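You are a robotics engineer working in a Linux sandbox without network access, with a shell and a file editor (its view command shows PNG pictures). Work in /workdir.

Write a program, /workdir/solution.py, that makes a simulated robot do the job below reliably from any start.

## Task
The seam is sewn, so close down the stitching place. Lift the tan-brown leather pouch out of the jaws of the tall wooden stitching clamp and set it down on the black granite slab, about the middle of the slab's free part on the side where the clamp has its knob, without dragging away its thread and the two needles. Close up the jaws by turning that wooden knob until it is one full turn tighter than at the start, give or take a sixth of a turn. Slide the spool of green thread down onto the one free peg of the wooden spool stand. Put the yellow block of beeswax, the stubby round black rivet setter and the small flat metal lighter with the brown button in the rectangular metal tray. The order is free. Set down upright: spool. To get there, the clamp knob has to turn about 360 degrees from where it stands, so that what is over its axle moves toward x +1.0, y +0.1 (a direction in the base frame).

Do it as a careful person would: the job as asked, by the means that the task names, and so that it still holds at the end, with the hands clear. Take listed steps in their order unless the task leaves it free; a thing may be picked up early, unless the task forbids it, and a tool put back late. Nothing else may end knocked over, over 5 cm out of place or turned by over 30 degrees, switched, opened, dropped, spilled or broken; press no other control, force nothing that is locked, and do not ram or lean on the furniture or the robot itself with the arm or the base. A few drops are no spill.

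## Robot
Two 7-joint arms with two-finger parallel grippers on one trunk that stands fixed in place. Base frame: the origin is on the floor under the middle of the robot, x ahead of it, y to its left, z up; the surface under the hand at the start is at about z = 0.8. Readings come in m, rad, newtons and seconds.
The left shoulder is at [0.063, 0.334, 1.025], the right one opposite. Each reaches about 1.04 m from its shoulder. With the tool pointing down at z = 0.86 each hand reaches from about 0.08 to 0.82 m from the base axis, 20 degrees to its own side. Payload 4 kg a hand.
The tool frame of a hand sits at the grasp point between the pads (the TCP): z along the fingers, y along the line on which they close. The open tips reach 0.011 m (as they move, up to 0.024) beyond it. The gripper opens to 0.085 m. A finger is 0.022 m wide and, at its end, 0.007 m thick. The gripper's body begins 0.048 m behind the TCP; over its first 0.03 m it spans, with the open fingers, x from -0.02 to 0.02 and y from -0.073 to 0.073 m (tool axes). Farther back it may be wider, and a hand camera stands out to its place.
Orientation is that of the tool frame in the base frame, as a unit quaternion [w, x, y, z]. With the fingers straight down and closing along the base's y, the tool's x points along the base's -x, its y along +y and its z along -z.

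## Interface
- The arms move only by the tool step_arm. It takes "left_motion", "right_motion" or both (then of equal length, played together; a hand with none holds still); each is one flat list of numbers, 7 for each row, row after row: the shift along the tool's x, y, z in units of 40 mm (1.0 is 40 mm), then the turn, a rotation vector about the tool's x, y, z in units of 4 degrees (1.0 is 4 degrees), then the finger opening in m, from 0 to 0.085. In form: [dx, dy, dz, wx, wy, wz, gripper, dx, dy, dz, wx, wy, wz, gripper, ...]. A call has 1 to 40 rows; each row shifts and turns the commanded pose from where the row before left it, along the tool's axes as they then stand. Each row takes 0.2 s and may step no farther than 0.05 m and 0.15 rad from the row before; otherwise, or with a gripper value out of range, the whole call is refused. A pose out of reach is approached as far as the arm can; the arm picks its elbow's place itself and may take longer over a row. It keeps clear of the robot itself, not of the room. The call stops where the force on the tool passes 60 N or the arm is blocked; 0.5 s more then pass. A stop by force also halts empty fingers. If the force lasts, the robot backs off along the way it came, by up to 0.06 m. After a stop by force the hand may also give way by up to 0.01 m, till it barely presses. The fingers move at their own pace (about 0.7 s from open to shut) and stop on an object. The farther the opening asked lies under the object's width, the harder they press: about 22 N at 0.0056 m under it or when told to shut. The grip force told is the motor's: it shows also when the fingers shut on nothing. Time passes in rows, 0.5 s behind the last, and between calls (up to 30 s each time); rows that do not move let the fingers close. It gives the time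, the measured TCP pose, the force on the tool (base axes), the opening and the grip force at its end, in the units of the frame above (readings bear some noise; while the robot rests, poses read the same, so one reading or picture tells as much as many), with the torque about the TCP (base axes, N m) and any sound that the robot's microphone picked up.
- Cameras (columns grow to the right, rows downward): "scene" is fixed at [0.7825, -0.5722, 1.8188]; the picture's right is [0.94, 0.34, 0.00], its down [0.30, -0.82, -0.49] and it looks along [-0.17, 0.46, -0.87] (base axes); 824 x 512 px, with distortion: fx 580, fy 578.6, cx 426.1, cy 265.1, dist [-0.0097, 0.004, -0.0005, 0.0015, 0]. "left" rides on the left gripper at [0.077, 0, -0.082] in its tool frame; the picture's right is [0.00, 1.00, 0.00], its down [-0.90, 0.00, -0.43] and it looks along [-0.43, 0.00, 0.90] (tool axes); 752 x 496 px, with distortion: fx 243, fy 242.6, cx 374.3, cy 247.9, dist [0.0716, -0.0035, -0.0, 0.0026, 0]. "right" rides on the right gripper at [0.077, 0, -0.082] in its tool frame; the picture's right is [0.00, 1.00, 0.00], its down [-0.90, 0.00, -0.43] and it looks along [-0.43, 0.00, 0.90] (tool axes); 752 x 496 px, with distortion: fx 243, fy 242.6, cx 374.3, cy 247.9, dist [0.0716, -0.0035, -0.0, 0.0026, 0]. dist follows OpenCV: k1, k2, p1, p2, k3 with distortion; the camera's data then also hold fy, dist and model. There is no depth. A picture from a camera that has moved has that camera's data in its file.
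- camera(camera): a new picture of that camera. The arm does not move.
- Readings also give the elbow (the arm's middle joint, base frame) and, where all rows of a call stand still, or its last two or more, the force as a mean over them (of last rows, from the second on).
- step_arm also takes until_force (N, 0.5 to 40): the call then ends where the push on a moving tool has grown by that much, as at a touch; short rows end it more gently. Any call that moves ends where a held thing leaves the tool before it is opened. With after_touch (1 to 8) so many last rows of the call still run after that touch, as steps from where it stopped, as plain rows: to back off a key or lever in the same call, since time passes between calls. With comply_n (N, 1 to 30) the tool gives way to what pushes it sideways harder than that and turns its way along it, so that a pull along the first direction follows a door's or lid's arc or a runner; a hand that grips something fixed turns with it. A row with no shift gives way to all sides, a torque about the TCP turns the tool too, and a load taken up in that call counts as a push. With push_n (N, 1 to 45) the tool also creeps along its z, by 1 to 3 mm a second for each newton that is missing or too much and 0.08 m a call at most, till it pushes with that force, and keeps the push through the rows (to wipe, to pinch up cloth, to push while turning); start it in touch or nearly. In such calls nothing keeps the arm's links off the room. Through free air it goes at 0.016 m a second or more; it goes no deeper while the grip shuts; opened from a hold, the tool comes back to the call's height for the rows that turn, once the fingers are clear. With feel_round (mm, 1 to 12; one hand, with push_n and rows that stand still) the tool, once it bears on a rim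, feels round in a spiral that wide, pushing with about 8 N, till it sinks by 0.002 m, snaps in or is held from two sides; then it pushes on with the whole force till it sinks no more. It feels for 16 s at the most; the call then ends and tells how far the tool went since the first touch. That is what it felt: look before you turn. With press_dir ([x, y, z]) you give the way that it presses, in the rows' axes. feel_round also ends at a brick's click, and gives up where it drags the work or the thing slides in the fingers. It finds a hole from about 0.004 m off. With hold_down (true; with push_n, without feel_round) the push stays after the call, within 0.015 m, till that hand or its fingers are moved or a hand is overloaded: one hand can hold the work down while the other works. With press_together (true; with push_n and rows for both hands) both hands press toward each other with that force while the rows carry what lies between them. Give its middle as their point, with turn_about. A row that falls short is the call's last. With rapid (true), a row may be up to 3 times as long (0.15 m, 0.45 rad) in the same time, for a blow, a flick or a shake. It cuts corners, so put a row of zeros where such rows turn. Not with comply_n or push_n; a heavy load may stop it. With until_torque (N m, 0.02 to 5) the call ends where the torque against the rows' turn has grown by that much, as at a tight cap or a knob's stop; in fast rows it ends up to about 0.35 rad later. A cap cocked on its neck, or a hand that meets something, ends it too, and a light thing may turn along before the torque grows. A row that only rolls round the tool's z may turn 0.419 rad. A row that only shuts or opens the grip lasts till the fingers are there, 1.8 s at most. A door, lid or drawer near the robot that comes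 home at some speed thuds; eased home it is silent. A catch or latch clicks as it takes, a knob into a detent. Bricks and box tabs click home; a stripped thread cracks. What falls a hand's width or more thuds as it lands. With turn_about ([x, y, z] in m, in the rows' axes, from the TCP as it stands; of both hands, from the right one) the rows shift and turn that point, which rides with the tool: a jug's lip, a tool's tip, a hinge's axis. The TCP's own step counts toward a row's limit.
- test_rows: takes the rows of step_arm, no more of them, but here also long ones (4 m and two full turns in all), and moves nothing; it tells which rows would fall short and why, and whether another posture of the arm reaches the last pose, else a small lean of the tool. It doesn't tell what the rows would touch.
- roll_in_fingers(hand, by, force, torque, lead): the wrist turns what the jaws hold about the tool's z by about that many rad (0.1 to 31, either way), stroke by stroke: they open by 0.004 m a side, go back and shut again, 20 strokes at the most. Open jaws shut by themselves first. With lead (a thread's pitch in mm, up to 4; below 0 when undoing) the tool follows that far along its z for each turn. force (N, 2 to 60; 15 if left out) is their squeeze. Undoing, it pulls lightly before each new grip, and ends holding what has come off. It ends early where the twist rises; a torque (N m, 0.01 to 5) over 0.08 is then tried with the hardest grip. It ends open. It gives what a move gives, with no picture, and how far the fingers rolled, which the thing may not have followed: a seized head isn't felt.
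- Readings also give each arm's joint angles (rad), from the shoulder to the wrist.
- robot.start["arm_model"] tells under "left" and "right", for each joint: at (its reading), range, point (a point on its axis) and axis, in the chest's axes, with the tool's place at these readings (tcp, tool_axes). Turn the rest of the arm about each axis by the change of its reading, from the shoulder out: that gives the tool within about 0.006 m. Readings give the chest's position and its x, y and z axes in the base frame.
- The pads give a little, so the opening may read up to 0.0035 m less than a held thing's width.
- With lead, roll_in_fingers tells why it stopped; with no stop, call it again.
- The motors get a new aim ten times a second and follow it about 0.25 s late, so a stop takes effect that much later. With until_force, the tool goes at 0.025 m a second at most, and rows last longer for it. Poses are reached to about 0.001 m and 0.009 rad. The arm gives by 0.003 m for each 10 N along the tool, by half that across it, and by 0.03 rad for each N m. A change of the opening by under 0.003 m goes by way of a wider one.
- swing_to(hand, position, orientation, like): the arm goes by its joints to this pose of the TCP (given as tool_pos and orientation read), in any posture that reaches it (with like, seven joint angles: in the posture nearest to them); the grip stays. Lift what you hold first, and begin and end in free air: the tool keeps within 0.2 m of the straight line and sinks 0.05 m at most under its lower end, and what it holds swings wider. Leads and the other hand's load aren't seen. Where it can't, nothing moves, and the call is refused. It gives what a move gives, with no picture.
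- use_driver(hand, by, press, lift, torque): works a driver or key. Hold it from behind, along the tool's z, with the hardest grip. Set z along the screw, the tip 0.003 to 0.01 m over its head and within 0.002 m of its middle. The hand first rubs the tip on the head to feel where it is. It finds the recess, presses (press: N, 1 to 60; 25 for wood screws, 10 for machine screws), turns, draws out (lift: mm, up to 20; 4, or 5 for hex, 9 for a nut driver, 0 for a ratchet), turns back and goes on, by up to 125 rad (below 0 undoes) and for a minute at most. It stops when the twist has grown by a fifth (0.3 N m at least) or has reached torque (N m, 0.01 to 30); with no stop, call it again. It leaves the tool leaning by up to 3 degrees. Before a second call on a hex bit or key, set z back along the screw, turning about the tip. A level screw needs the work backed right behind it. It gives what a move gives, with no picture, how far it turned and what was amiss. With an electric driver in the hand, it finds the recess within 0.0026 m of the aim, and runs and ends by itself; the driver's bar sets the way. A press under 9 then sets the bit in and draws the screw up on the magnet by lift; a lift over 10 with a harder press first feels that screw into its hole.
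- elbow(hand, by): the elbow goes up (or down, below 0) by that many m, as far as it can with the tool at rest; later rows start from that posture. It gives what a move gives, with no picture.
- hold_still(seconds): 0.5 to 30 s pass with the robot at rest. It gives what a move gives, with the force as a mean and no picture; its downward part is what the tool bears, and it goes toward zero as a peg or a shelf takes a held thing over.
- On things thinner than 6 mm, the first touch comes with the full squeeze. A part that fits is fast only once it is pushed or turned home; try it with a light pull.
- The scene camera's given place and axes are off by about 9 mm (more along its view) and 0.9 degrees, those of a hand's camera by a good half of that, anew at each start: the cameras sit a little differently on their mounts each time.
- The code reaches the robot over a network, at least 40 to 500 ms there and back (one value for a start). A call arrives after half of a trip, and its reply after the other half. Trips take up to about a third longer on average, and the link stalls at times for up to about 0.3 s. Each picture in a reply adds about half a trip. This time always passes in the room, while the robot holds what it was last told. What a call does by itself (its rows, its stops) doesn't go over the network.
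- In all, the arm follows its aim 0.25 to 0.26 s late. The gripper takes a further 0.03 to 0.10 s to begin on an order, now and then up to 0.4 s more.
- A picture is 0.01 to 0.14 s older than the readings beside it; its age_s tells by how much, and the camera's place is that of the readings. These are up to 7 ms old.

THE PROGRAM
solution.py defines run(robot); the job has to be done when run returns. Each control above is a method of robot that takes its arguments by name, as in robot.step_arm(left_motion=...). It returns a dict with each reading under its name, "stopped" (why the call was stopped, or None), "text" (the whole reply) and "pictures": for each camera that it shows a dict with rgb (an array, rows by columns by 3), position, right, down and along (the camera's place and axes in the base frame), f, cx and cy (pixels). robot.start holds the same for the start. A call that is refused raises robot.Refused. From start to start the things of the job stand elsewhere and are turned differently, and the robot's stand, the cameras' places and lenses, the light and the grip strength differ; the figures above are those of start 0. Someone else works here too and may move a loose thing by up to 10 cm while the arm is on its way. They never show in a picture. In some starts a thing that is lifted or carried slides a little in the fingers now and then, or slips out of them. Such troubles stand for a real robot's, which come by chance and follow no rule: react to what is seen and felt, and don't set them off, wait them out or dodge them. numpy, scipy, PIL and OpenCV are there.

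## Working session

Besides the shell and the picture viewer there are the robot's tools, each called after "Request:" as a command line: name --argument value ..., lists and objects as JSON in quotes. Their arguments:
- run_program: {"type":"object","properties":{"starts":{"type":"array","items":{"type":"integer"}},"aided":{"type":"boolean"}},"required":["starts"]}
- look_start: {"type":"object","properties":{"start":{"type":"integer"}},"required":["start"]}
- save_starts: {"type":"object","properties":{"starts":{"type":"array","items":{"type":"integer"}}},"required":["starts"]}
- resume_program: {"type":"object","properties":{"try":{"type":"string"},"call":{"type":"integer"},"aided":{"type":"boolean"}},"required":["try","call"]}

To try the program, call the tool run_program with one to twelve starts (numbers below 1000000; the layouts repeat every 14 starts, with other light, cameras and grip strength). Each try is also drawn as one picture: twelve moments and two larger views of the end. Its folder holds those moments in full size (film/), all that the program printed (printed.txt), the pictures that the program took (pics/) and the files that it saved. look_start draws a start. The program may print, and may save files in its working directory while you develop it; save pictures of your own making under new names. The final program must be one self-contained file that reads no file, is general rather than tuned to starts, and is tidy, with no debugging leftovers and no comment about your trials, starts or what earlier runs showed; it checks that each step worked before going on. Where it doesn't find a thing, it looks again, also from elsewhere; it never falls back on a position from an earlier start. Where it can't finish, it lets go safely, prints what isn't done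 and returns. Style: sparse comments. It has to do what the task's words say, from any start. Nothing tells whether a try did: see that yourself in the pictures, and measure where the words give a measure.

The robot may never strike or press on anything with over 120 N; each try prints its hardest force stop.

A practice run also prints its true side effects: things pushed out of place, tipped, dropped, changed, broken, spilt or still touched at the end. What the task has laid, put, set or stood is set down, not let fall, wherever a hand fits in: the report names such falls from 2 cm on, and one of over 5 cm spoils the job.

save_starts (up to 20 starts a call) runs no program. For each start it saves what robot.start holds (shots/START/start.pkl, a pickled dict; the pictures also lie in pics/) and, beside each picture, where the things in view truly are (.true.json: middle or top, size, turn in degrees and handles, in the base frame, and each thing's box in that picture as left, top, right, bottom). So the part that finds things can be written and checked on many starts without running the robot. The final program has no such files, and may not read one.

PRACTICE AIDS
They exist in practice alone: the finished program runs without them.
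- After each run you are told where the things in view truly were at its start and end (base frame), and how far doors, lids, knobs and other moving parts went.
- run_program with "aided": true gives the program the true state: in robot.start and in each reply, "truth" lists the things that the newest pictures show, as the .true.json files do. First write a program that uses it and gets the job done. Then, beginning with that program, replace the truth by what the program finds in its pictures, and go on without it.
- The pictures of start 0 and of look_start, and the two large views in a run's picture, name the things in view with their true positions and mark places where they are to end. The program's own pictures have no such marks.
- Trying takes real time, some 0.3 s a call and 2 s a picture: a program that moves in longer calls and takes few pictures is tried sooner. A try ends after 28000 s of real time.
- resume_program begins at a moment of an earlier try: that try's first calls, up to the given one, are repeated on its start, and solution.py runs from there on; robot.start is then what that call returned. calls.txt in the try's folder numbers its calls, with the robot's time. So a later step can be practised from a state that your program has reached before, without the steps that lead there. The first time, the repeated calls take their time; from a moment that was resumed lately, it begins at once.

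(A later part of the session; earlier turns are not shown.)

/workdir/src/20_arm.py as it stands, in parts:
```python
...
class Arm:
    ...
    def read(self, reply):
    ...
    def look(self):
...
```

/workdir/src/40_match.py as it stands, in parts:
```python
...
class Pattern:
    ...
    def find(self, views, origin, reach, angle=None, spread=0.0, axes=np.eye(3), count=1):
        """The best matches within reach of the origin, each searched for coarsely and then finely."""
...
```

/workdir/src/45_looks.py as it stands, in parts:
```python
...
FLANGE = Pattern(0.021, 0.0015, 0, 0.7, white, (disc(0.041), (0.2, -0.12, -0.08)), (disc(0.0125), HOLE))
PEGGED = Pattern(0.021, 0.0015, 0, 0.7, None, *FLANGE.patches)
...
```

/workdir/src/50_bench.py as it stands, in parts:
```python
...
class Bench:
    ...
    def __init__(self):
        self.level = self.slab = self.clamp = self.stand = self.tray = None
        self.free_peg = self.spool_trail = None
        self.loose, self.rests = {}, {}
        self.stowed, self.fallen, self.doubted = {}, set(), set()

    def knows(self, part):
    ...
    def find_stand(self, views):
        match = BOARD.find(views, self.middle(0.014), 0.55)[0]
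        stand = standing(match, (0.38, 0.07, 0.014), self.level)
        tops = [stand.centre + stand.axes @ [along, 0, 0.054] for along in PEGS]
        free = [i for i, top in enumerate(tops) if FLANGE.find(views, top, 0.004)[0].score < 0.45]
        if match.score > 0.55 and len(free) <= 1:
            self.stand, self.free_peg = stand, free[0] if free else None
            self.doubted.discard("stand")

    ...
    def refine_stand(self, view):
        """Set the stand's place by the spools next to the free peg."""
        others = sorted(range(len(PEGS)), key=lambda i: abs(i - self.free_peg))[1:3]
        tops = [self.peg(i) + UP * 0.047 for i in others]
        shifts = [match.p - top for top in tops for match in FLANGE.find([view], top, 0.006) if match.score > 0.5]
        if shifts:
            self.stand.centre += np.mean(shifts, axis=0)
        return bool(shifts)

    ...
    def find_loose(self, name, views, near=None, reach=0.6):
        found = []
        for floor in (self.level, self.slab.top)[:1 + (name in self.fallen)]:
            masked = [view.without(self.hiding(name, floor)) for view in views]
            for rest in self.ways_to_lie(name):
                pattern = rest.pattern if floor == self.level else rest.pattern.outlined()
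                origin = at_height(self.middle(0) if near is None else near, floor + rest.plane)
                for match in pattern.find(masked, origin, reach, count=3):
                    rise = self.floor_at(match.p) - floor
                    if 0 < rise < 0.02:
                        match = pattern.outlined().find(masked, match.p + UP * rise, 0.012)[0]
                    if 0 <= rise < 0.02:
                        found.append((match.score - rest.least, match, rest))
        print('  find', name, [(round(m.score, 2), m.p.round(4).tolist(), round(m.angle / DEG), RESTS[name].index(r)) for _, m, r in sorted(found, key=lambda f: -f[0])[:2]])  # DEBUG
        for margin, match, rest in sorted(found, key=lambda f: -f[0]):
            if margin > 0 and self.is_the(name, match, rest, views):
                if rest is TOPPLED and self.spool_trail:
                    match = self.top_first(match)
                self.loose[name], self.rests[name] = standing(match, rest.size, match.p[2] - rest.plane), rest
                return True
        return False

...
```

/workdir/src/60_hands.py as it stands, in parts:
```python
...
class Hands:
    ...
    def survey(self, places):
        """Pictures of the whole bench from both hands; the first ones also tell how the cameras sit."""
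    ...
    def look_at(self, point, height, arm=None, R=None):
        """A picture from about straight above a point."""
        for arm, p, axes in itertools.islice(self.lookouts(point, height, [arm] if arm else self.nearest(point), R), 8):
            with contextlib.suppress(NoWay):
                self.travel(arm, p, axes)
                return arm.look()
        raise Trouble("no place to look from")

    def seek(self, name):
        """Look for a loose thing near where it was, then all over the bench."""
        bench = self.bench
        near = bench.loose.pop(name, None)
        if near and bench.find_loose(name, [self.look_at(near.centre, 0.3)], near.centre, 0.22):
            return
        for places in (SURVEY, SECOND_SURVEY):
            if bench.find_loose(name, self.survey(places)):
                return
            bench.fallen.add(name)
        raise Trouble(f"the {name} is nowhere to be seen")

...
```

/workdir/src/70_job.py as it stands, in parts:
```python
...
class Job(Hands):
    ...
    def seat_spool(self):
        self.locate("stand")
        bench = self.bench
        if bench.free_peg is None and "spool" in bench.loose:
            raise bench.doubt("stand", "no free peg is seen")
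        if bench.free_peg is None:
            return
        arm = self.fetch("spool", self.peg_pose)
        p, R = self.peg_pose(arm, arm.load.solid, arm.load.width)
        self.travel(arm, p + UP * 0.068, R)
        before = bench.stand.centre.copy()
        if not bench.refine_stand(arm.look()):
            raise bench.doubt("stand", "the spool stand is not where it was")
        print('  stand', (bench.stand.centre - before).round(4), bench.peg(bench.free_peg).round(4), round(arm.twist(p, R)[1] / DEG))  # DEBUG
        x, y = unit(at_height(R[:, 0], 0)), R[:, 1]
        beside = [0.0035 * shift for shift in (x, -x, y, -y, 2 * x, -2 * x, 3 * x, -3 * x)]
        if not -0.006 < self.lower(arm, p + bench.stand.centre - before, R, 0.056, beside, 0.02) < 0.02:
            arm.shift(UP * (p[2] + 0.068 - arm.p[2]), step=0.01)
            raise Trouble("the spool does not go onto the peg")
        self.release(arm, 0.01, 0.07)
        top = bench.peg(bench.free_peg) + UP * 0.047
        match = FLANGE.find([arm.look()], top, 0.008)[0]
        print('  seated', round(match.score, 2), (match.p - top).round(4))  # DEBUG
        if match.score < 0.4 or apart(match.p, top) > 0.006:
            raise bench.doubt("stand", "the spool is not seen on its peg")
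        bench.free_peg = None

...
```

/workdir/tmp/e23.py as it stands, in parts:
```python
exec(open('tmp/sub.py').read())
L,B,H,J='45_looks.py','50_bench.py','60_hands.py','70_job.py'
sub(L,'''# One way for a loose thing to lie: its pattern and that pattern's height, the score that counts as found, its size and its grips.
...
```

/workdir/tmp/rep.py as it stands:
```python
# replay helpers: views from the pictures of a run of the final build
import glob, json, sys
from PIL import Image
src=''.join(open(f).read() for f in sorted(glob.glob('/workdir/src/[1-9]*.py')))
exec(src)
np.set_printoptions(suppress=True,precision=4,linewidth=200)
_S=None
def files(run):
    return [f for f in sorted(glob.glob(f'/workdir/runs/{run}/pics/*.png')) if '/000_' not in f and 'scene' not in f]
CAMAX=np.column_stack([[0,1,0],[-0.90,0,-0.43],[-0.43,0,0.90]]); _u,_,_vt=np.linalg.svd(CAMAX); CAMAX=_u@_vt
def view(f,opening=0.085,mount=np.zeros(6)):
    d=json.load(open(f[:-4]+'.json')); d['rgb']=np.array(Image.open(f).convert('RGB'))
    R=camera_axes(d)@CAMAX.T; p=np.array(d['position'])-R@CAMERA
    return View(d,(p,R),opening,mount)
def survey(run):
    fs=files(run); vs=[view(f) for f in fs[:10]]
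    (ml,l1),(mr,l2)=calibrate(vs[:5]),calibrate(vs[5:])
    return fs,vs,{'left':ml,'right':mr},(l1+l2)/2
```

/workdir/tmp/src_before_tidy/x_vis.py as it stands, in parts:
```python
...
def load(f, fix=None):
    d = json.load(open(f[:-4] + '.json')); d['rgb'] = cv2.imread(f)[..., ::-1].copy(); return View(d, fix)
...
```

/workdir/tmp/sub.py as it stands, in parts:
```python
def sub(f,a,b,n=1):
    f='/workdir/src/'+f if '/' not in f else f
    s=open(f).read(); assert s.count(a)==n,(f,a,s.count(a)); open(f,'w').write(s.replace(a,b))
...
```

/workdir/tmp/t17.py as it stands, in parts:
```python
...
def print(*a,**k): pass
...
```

View /workdir/runs/019_start280008/film.png

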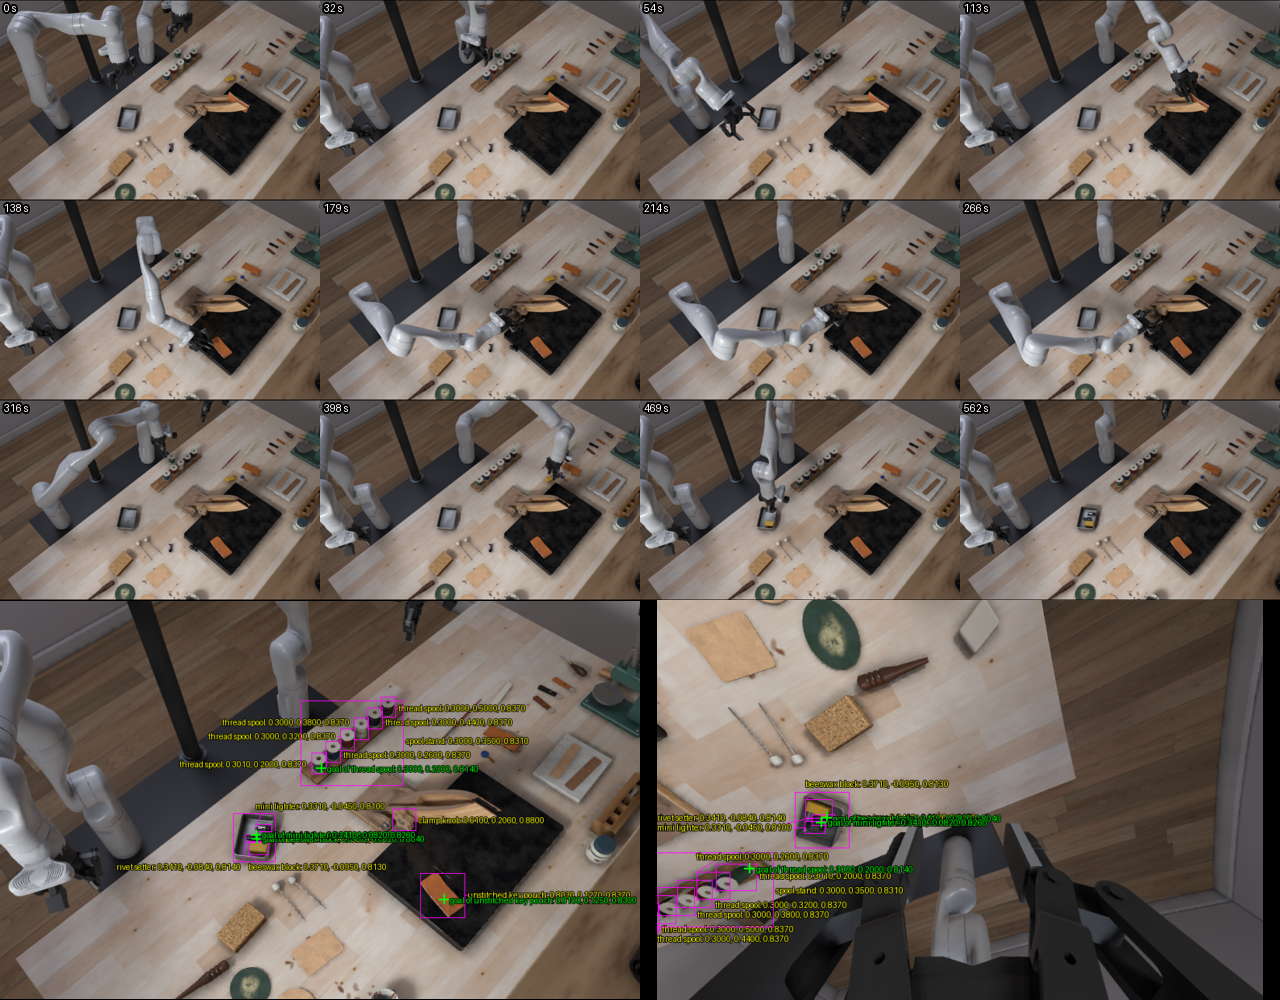

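```bash
cd /workdir && python - <<'EOF'
exec(open('tmp/rep.py').read())
fs=files('019_start280008')
calls=[l.split() for l in open('runs/019_start280008/calls.txt') if 'camera' in l]
for i,(f,c) in enumerate(zip(fs,calls)):
    if i>=20:
        d=json.load(open(f[:-4]+'.json')); print(i,c[0],c[1],f.split('/')[-1],d['position'],d['along'])
EOF
sed -n 120,150p runs/019_start280008/calls.txt | tr '\n' ';'; grep -A14 '## put the spool' runs/015_start140008/dbg.txt | cut -c1-170
```

```text
20 114 266.6 139_right.png [0.5946, 0.0837, 0.9762] [0.1326, 0.7512, -0.6466]
21 122 280.4 147_right.png [0.5955, 0.0842, 0.975] [0.1305, 0.7539, -0.6439]
22 132 296.9 158_right.png [0.5948, 0.0834, 0.9767] [0.1303, 0.7523, -0.6459]
23 136 312.9 163_right.png [0.2193, 0.4448, 0.9857] [-0.0213, -0.0612, -0.9979]
24 138 316.3 166_right.png [0.2247, 0.3992, 0.9894] [-0.1493, -0.1561, -0.9764]
25 144 324.7 172_right.png [0.2635, 0.4226, 0.9816] [-0.1593, -0.1596, -0.9743]
26 154 351.3 183_right.png [0.2236, 0.3846, 0.9926] [-0.1171, -0.2089, -0.9709]
27 159 358.1 189_right.png [0.2512, 0.4315, 0.9786] [-0.1164, -0.206, -0.9716]
28 164 369.5 194_right.png [0.3197, 0.2491, 1.015] [-0.0829, -0.223, -0.9713]
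29 169 380.4 200_right.png [0.32, 0.251, 1.0174] [-0.0828, -0.2226, -0.9714]
30 172 390.3 203_left.png [0.5685, 0.5183, 0.9817] [-0.1878, -0.3881, -0.9023]
31 177 398.2 209_left.png [0.6037, 0.5878, 0.9385] [-0.1861, -0.3893, -0.9021]
32 182 414.3 214_left.png [0.3385, -0.0823, 0.9732] [0.3396, 0.266, -0.9021]
33 190 429.4 223_left.png [0.3433, -0.0781, 0.9753] [0.341, 0.2641, -0.9022]
34 192 434.9 225_left.png [0.6174, -0.0383, 0.9792] [-0.2302, 0.3636, -0.9027]
35 196 441.5 229_left.png [0.6682, -0.1048, 0.9341] [-0.2537, 0.3475, -0.9027]
36 201 452.8 235_left.png [0.3467, -0.075, 0.9739] [0.3418, 0.2664, -0.9012]
37 223 496.6 259_left.png [0.3486, -0.0783, 0.9752] [-0.3407, -0.2596, -0.9036]
38 226 510.3 262_right.png [0.7038, 0.0405, 0.9809] [0.0107, -0.0588, -0.9982]
39 231 518.8 267_right.png [0.7041, 0.0426, 0.9692] [-0.006, 0.1149, -0.9933]
40 236 531.0 273_right.png [0.3387, -0.0819, 0.9758] [-0.1902, -0.1777, -0.9656]
41 246 555.9 284_right.png [0.3399, -0.0809, 0.9742] [-0.1912, -0.1798, -0.9649]
120 277.7 s step_arm;121 280.2 s step_arm;122 280.4 s camera;123 282.1 s step_arm;124 283.5 s step_arm;125 284.9 s step_arm;126 286.2 s step_arm;127 289.0 s step_arm;128 290.3 s step_arm;129 292.7 s step_arm;130 294.1 s step_arm;131 296.7 s step_arm;132 296.9 s camera;133 298.3 s step_arm;134 304.8 s step_arm;135 312.6 s step_arm;136 312.9 s camera;137 316.1 s step_arm;138 316.3 s camera;139 318.6 s step_arm;140 320.4 s step_arm;141 321.7 s step_arm;142 323.1 s step_arm;143 324.4 s step_arm;144 324.7 s camera;145 329.0 s step_arm;146 330.9 s step_arm;147 332.4 s step_arm;148 335.9 s step_arm;149 341.1 s step_arm;150 345.0 s step_arm;## put the spool on its peg
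    [pic 23 right]
  find spool [(0.85, [0.2193, 0.4412, 0.8477], 0, 0), (0.18, [0.2348, 0.4895, 0.8477], 0, 0)]
  take spool right [0.2178 0.4356 0.8386] [21. -6.  0.] -4 0.057
    [pic 24 right]
  again 0.83 [0.0001 0.0004 0.    ] 0
  grip False [ 0.0003 -0.0002 -0.0009] 0.0399 [-0.3  0.4  0.3]
    [pic 25 right]
  stand [-0.0006  0.0012  0.    ] [0.3008 0.1986 0.8147] -1
  down True [-0.0006  0.0007 -0.0001] 0.0399 [ 0.7 -0.3  0.4]
    [pic 26 right]
  seated 0.98 [0.     0.0002 0.    ]
## put the wax in the tray
    [pic 27 left]
  find wax [(0.85, [0.5704, 0.5169, 0.8137], 65, 0), (0.3, [0.5617, 0.4944, 0.8137], 70, 0)]
```

```bash
cd /workdir && python - <<'EOF'
import glob,re,ast,collections,numpy as np
S=collections.defaultdict(list)
for f in sorted(glob.glob('runs/01[0125]*/dbg.txt')):
    last={}; cur=None
    for l in open(f):
        m=re.match(r'\s+find (\w+) (\[.*\])',l)
        if m:
            try: last[m[1]]=ast.literal_eval(m[2])
            except Exception: pass
        m=re.match(r'\s+take (\w+)',l)
        if m:
            cur=m[1]; S['close '+cur].append(last[cur][0][0]); S['second '+cur].append(last[cur][1][0])
        m=re.match(r'\s+again ([-\d.]+)',l)
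        if m: S['again '+cur].append(float(m[1]))
        m=re.match(r'\s+(star|seam|seated|tray) ([-\d.]+)',l)
        if m: S[m[1]].append(float(m[2]))
    t=open(f).read()
    for n in ('wax','lighter','setter'):
        m=re.findall(r'in tray %s ([-\d.]+)'%n,t)
        if m: S['in tray '+n].append(float(m[-1]))
for k in sorted(S): print(k.ljust(16),len(S[k]),np.sort(S[k])[:5],np.median(S[k]),np.sort(S[k])[-2:])
EOF
```

```text
again lighter    34 [0.34 0.36 0.38 0.51 0.53] 0.61 [0.73 0.74]
again setter     33 [0.35 0.5  0.51 0.54 0.57] 0.72 [0.8  0.82]
again spool      34 [0.1  0.66 0.68 0.69 0.71] 0.78 [0.83 0.84]
again wax        36 [0.43 0.62 0.62 0.66 0.67] 0.83 [0.94 0.94]
close lighter    34 [0.55 0.57 0.59 0.67 0.69] 0.735 [0.8 0.8]
close setter     33 [0.65 0.67 0.68 0.7  0.73] 0.78 [0.81 0.81]
close spool      34 [0.74 0.75 0.75 0.75 0.77] 0.82 [0.91 0.93]
close wax        36 [0.8  0.8  0.82 0.82 0.84] 0.9 [0.94 0.94]
in tray lighter  24 [0.52 0.57 0.61 0.62 0.62] 0.715 [0.81 0.81]
in tray setter   23 [0.44 0.46 0.47 0.54 0.61] 0.68 [0.8  0.83]
in tray wax      24 [0.55 0.59 0.6  0.61 0.65] 0.71 [0.76 0.76]
seam             32 [0.92 0.92 0.92 0.92 0.92] 0.93 [0.96 0.96]
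seated           32 [0.73 0.73 0.75 0.75 0.75] 0.77 [0.98 0.99]
second lighter   34 [0.32 0.34 0.34 0.36 0.37] 0.42 [0.48 0.5 ]
second setter    33 [0.31 0.32 0.34 0.34 0.35] 0.37 [0.4  0.45]
second spool     34 [0.07 0.1  0.1  0.1  0.1 ] 0.12 [0.18 0.42]
second wax       36 [0.22 0.23 0.24 0.24 0.26] 0.295 [0.4 0.4]
star             320 [0.65 0.66 0.66 0.66 0.66] 0.72 [0.8 0.8]
tray             238 [0.16 0.17 0.18 0.18 0.19] 0.91 [1.03 1.04]
```

```bash
cd /workdir && python - <<'EOF'
exec(open('/workdir/tmp/sub.py').read())
sub('50_bench.py','''        self.stowed, self.fallen, self.doubted = {}, set(), set()
''','''        self.stowed, self.fallen, self.doubted, self.hints = {}, set(), set(), []
''')
sub('50_bench.py','''        for margin, match, rest in sorted(found, key=lambda f: -f[0]):
            if margin > 0''','''        found.sort(key=lambda f: -f[0])
        self.hints = [match.p for margin, match, _ in found[:2] if margin > -0.15]
        for margin, match, rest in found:
            if margin > 0''')
sub('60_hands.py','''        """Look for a loose thing near where it was, then all over the bench."""''','''        """Look for a loose thing near where it was, then all over the bench, and closely at what may be it."""''')
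sub('60_hands.py','''            if bench.find_loose(name, self.survey(places)):
                return
''','''            views = self.survey(places)
            if bench.find_loose(name, views):
                return
            for hint in bench.hints:
                with contextlib.suppress(Trouble):
                    if bench.find_loose(name, views + [self.look_at(hint, 0.18)], hint, 0.03):
                        return
''')
sub('50_bench.py','if FLANGE.find(views, top, 0.004)','if PEGGED.find(views, top, 0.004)')
sub('50_bench.py','for match in FLANGE.find([view], top, 0.006)','for match in PEGGED.find([view], top, 0.006)')
sub('70_job.py','match = FLANGE.find([arm.look()], top, 0.008)[0]','match = PEGGED.find([arm.look()], top, 0.008)[0]')
EOF
./build.sh; cat > tmp/t18.py <<'EOF'
import glob,pickle,numpy as np,cv2,sys
rows=[]
for f in sorted(glob.glob('shots/*/start.pkl')):
    s=pickle.load(open(f,'rb')); n=int(f.split('/')[1])
    for side in('left','right'):
        rgb=np.array(s['pictures'][side]['rgb'],np.uint8)[:300]; log=np.log(rgb.astype(np.float32)+10); L=log.mean(2)
        m=L>=np.percentile(L,70); ok=m&(rgb.max(2)<248)
        ref=np.median(log[ok if ok.sum()>100 else m],0)
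        g=L; hp=g-cv2.medianBlur(g,3); noise=np.std(hp[m][abs(hp[m])<0.1])
        a=abs(cv2.GaussianBlur(g,(0,0),0.5)-cv2.GaussianBlur(g,(0,0),1.0)); b=abs(cv2.GaussianBlur(g,(0,0),2)-cv2.GaussianBlur(g,(0,0),4))
        rows.append((n,side,np.exp(np.median(L[m]))-10,(rgb.max(2)>=248).mean(),2.5*(ref[0]-ref[1]),ref[0]+ref[1]-2*ref[2],noise,np.percentile(a,99)/np.percentile(b,99)))
for k,name in enumerate(['level','sat','red','yellow','noise','sharp'],2):
    r=sorted(rows,key=lambda x:x[k])
    print(name.ljust(7),' '.join(f'{x[0]}{x[1][0]}:{x[k]:.3g}' for x in r[:4]),'| med %.3g |'%r[len(r)//2][k],' '.join(f'{x[0]}{x[1][0]}:{x[k]:.3g}' for x in r[-4:]))
print(len(rows)//2)
EOF
python tmp/t18.py
```

```text
1531 solution.py
level   1015r:120 1012l:120 1004r:128 1009l:136 | med 161 | 9r:210 1006r:212 1003l:218 9l:220
sat     0l:0 0r:0 1l:0 1r:0 | med 0 | 9r:0.00961 1006r:0.0412 1003l:0.0418 9l:0.0601
red     1002l:0.0329 1003r:0.0681 7l:0.0774 1r:0.0789 | med 0.199 | 1011l:0.311 12r:0.313 13r:0.313 1004r:0.372
yellow  7l:-0.031 1003r:-0.0165 1r:0.00607 1013r:0.0168 | med 0.144 | 1010l:0.29 6l:0.295 13r:0.299 1004r:0.381
noise   1016l:0.00347 13l:0.00356 1000r:0.00375 1016r:0.00375 | med 0.00499 | 1003l:0.00741 12r:0.00744 1007r:0.0075 1001l:0.00758
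sharp   1000r:0.306 1004r:0.332 1013l:0.34 1000l:0.344 | med 0.541 | 1013r:0.764 1010l:0.794 1003l:0.795 5l:0.817
34
```

Request:
save_starts --starts '[1020,1021,1022,1023,1024,1025,1026,1027,1028,1029,1030,1031,1032,1033,1034,1035,1036,1037,1038,1039]'

```text
shots/1020: start.pkl, pics/000_scene.true.json, pics/000_right.true.json, pics/000_left.true.json
shots/1021: start.pkl, pics/000_scene.true.json, pics/000_right.true.json, pics/000_left.true.json
shots/1022: start.pkl, pics/000_scene.true.json, pics/000_right.true.json, pics/000_left.true.json
shots/1023: start.pkl, pics/000_scene.true.json, pics/000_right.true.json, pics/000_left.true.json
shots/1024: start.pkl, pics/000_scene.true.json, pics/000_right.true.json, pics/000_left.true.json
shots/1025: start.pkl, pics/000_scene.true.json, pics/000_right.true.json, pics/000_left.true.json
shots/1026: start.pkl, pics/000_scene.true.json, pics/000_right.true.json, pics/000_left.true.json
shots/1027: start.pkl, pics/000_scene.true.json, pics/000_right.true.json, pics/000_left.true.json
shots/1028: start.pkl, pics/000_scene.true.json, pics/000_right.true.json, pics/000_left.true.json
shots/1029: start.pkl, pics/000_scene.true.json, pics/000_right.true.json, pics/000_left.true.json
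shots/1030: start.pkl, pics/000_scene.true.json, pics/000_right.true.json, pics/000_left.true.json
shots/1031: start.pkl, pics/000_scene.true.json, pics/000_right.true.json, pics/000_left.true.json
shots/1032: start.pkl, pics/000_scene.true.json, pics/000_right.true.json, pics/000_left.true.json
shots/1033: start.pkl, pics/000_scene.true.json, pics/000_right.true.json, pics/000_left.true.json
shots/1034: start.pkl, pics/000_scene.true.json, pics/000_right.true.json, pics/000_left.true.json
shots/1035: start.pkl, pics/000_scene.true.json, pics/000_right.true.json, pics/000_left.true.json
shots/1036: start.pkl, pics/000_scene.true.json, pics/000_right.true.json, pics/000_left.true.json
shots/1037: start.pkl, pics/000_scene.true.json, pics/000_right.true.json, pics/000_left.true.json
shots/1038: start.pkl, pics/000_scene.true.json, pics/000_right.true.json, pics/000_left.true.json
shots/1039: start.pkl, pics/000_scene.true.json, pics/000_right.true.json, pics/000_left.true.json
```

Request:
save_starts --starts '[1040,1041,1042,1043,1044,1045,1046,1047,1048,1049,1050,1051,1052,1053,1054,1055,1056,1057,1058,1059]'

```text
shots/1040: start.pkl, pics/000_scene.true.json, pics/000_right.true.json, pics/000_left.true.json
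shots/1041: start.pkl, pics/000_scene.true.json, pics/000_right.true.json, pics/000_left.true.json
shots/1042: start.pkl, pics/000_scene.true.json, pics/000_right.true.json, pics/000_left.true.json
shots/1043: start.pkl, pics/000_scene.true.json, pics/000_right.true.json, pics/000_left.true.json
shots/1044: start.pkl, pics/000_scene.true.json, pics/000_right.true.json, pics/000_left.true.json
shots/1045: start.pkl, pics/000_scene.true.json, pics/000_right.true.json, pics/000_left.true.json
shots/1046: start.pkl, pics/000_scene.true.json, pics/000_right.true.json, pics/000_left.true.json
shots/1047: start.pkl, pics/000_scene.true.json, pics/000_right.true.json, pics/000_left.true.json
shots/1048: start.pkl, pics/000_scene.true.json, pics/000_right.true.json, pics/000_left.true.json
shots/1049: start.pkl, pics/000_scene.true.json, pics/000_right.true.json, pics/000_left.true.json
shots/1050: start.pkl, pics/000_scene.true.json, pics/000_right.true.json, pics/000_left.true.json
shots/1051: start.pkl, pics/000_scene.true.json, pics/000_right.true.json, pics/000_left.true.json
shots/1052: start.pkl, pics/000_scene.true.json, pics/000_right.true.json, pics/000_left.true.json
shots/1053: start.pkl, pics/000_scene.true.json, pics/000_right.true.json, pics/000_left.true.json
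shots/1054: start.pkl, pics/000_scene.true.json, pics/000_right.true.json, pics/000_left.true.json
shots/1055: start.pkl, pics/000_scene.true.json, pics/000_right.true.json, pics/000_left.true.json
shots/1056: start.pkl, pics/000_scene.true.json, pics/000_right.true.json, pics/000_left.true.json
shots/1057: start.pkl, pics/000_scene.true.json, pics/000_right.true.json, pics/000_left.true.json
shots/1058: start.pkl, pics/000_scene.true.json, pics/000_right.true.json, pics/000_left.true.json
shots/1059: start.pkl, pics/000_scene.true.json, pics/000_right.true.json, pics/000_left.true.json
```

Request:
save_starts --starts '[1060,1061,1062,1063,1064,1065,1066,1067,1068,1069,1070,1071,1072,1073,1074,1075,1076,1077,1078,1079]'

```text
shots/1060: start.pkl, pics/000_scene.true.json, pics/000_right.true.json, pics/000_left.true.json
shots/1061: start.pkl, pics/000_scene.true.json, pics/000_right.true.json, pics/000_left.true.json
shots/1062: start.pkl, pics/000_scene.true.json, pics/000_right.true.json, pics/000_left.true.json
shots/1063: start.pkl, pics/000_scene.true.json, pics/000_right.true.json, pics/000_left.true.json
shots/1064: start.pkl, pics/000_scene.true.json, pics/000_right.true.json, pics/000_left.true.json
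shots/1065: start.pkl, pics/000_scene.true.json, pics/000_right.true.json, pics/000_left.true.json
shots/1066: start.pkl, pics/000_scene.true.json, pics/000_right.true.json, pics/000_left.true.json
shots/1067: start.pkl, pics/000_scene.true.json, pics/000_right.true.json, pics/000_left.true.json
shots/1068: start.pkl, pics/000_scene.true.json, pics/000_right.true.json, pics/000_left.true.json
shots/1069: start.pkl, pics/000_scene.true.json, pics/000_right.true.json, pics/000_left.true.json
shots/1070: start.pkl, pics/000_scene.true.json, pics/000_right.true.json, pics/000_left.true.json
shots/1071: start.pkl, pics/000_scene.true.json, pics/000_right.true.json, pics/000_left.true.json
shots/1072: start.pkl, pics/000_scene.true.json, pics/000_right.true.json, pics/000_left.true.json
shots/1073: start.pkl, pics/000_scene.true.json, pics/000_right.true.json, pics/000_left.true.json
shots/1074: start.pkl, pics/000_scene.true.json, pics/000_right.true.json, pics/000_left.true.json
shots/1075: start.pkl, pics/000_scene.true.json, pics/000_right.true.json, pics/000_left.true.json
shots/1076: start.pkl, pics/000_scene.true.json, pics/000_right.true.json, pics/000_left.true.json
shots/1077: start.pkl, pics/000_scene.true.json, pics/000_right.true.json, pics/000_left.true.json
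shots/1078: start.pkl, pics/000_scene.true.json, pics/000_right.true.json, pics/000_left.true.json
shots/1079: start.pkl, pics/000_scene.true.json, pics/000_right.true.json, pics/000_left.true.json
```

Request:
save_starts --starts '[1080,1081,1082,1083,1084,1085,1086,1087,1088,1089,1090,1091,1092,1093,1094,1095,1096,1097,1098,280004]'

```text
shots/1080: start.pkl, pics/000_scene.true.json, pics/000_right.true.json, pics/000_left.true.json
shots/1081: start.pkl, pics/000_scene.true.json, pics/000_right.true.json, pics/000_left.true.json
shots/1082: start.pkl, pics/000_scene.true.json, pics/000_right.true.json, pics/000_left.true.json
shots/1083: start.pkl, pics/000_scene.true.json, pics/000_right.true.json, pics/000_left.true.json
shots/1084: start.pkl, pics/000_scene.true.json, pics/000_right.true.json, pics/000_left.true.json
shots/1085: start.pkl, pics/000_scene.true.json, pics/000_right.true.json, pics/000_left.true.json
shots/1086: start.pkl, pics/000_scene.true.json, pics/000_right.true.json, pics/000_left.true.json
shots/1087: start.pkl, pics/000_scene.true.json, pics/000_right.true.json, pics/000_left.true.json
shots/1088: start.pkl, pics/000_scene.true.json, pics/000_right.true.json, pics/000_left.true.json
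shots/1089: start.pkl, pics/000_scene.true.json, pics/000_right.true.json, pics/000_left.true.json
shots/1090: start.pkl, pics/000_scene.true.json, pics/000_right.true.json, pics/000_left.true.json
shots/1091: start.pkl, pics/000_scene.true.json, pics/000_right.true.json, pics/000_left.true.json
shots/1092: start.pkl, pics/000_scene.true.json, pics/000_right.true.json, pics/000_left.true.json
shots/1093: start.pkl, pics/000_scene.true.json, pics/000_right.true.json, pics/000_left.true.json
shots/1094: start.pkl, pics/000_scene.true.json, pics/000_right.true.json, pics/000_left.true.json
shots/1095: start.pkl, pics/000_scene.true.json, pics/000_right.true.json, pics/000_left.true.json
shots/1096: start.pkl, pics/000_scene.true.json, pics/000_right.true.json, pics/000_left.true.json
shots/1097: start.pkl, pics/000_scene.true.json, pics/000_right.true.json, pics/000_left.true.json
shots/1098: start.pkl, pics/000_scene.true.json, pics/000_right.true.json, pics/000_left.true.json
shots/280004: start.pkl, pics/000_scene.true.json, pics/000_right.true.json, pics/000_left.true.json
```

```bash
cd /workdir && python tmp/t18.py
```

```text
level   1037r:119 1015r:120 1012l:120 1027r:126 | med 163 | 1080r:224 1038l:227 1065l:228 280004l:230
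sat     0l:0 0r:0 1l:0 1r:0 | med 0 | 1030l:0.0866 1065l:0.153 1038l:0.154 280004l:0.187
red     1062l:-0.0144 1047l:0 1085r:0.0266 1002l:0.0329 | med 0.193 | 1004r:0.372 1030r:0.378 1020l:0.443 1045l:0.544
yellow  1055l:-0.0464 1085r:-0.0421 1063l:-0.0411 1060r:-0.0405 | med 0.144 | 1088r:0.343 1004r:0.381 1045l:0.445 1020l:0.446
noise   1038r:0.0033 1030l:0.00333 1061r:0.00339 1030r:0.0034 | med 0.00496 | 1001l:0.00758 1079r:0.00769 1035l:0.00782 1037r:0.00835
sharp   1030l:0.288 1000r:0.306 1004r:0.332 1013l:0.34 | med 0.541 | 1010l:0.794 1003l:0.795 1037r:0.805 5l:0.817
114
```

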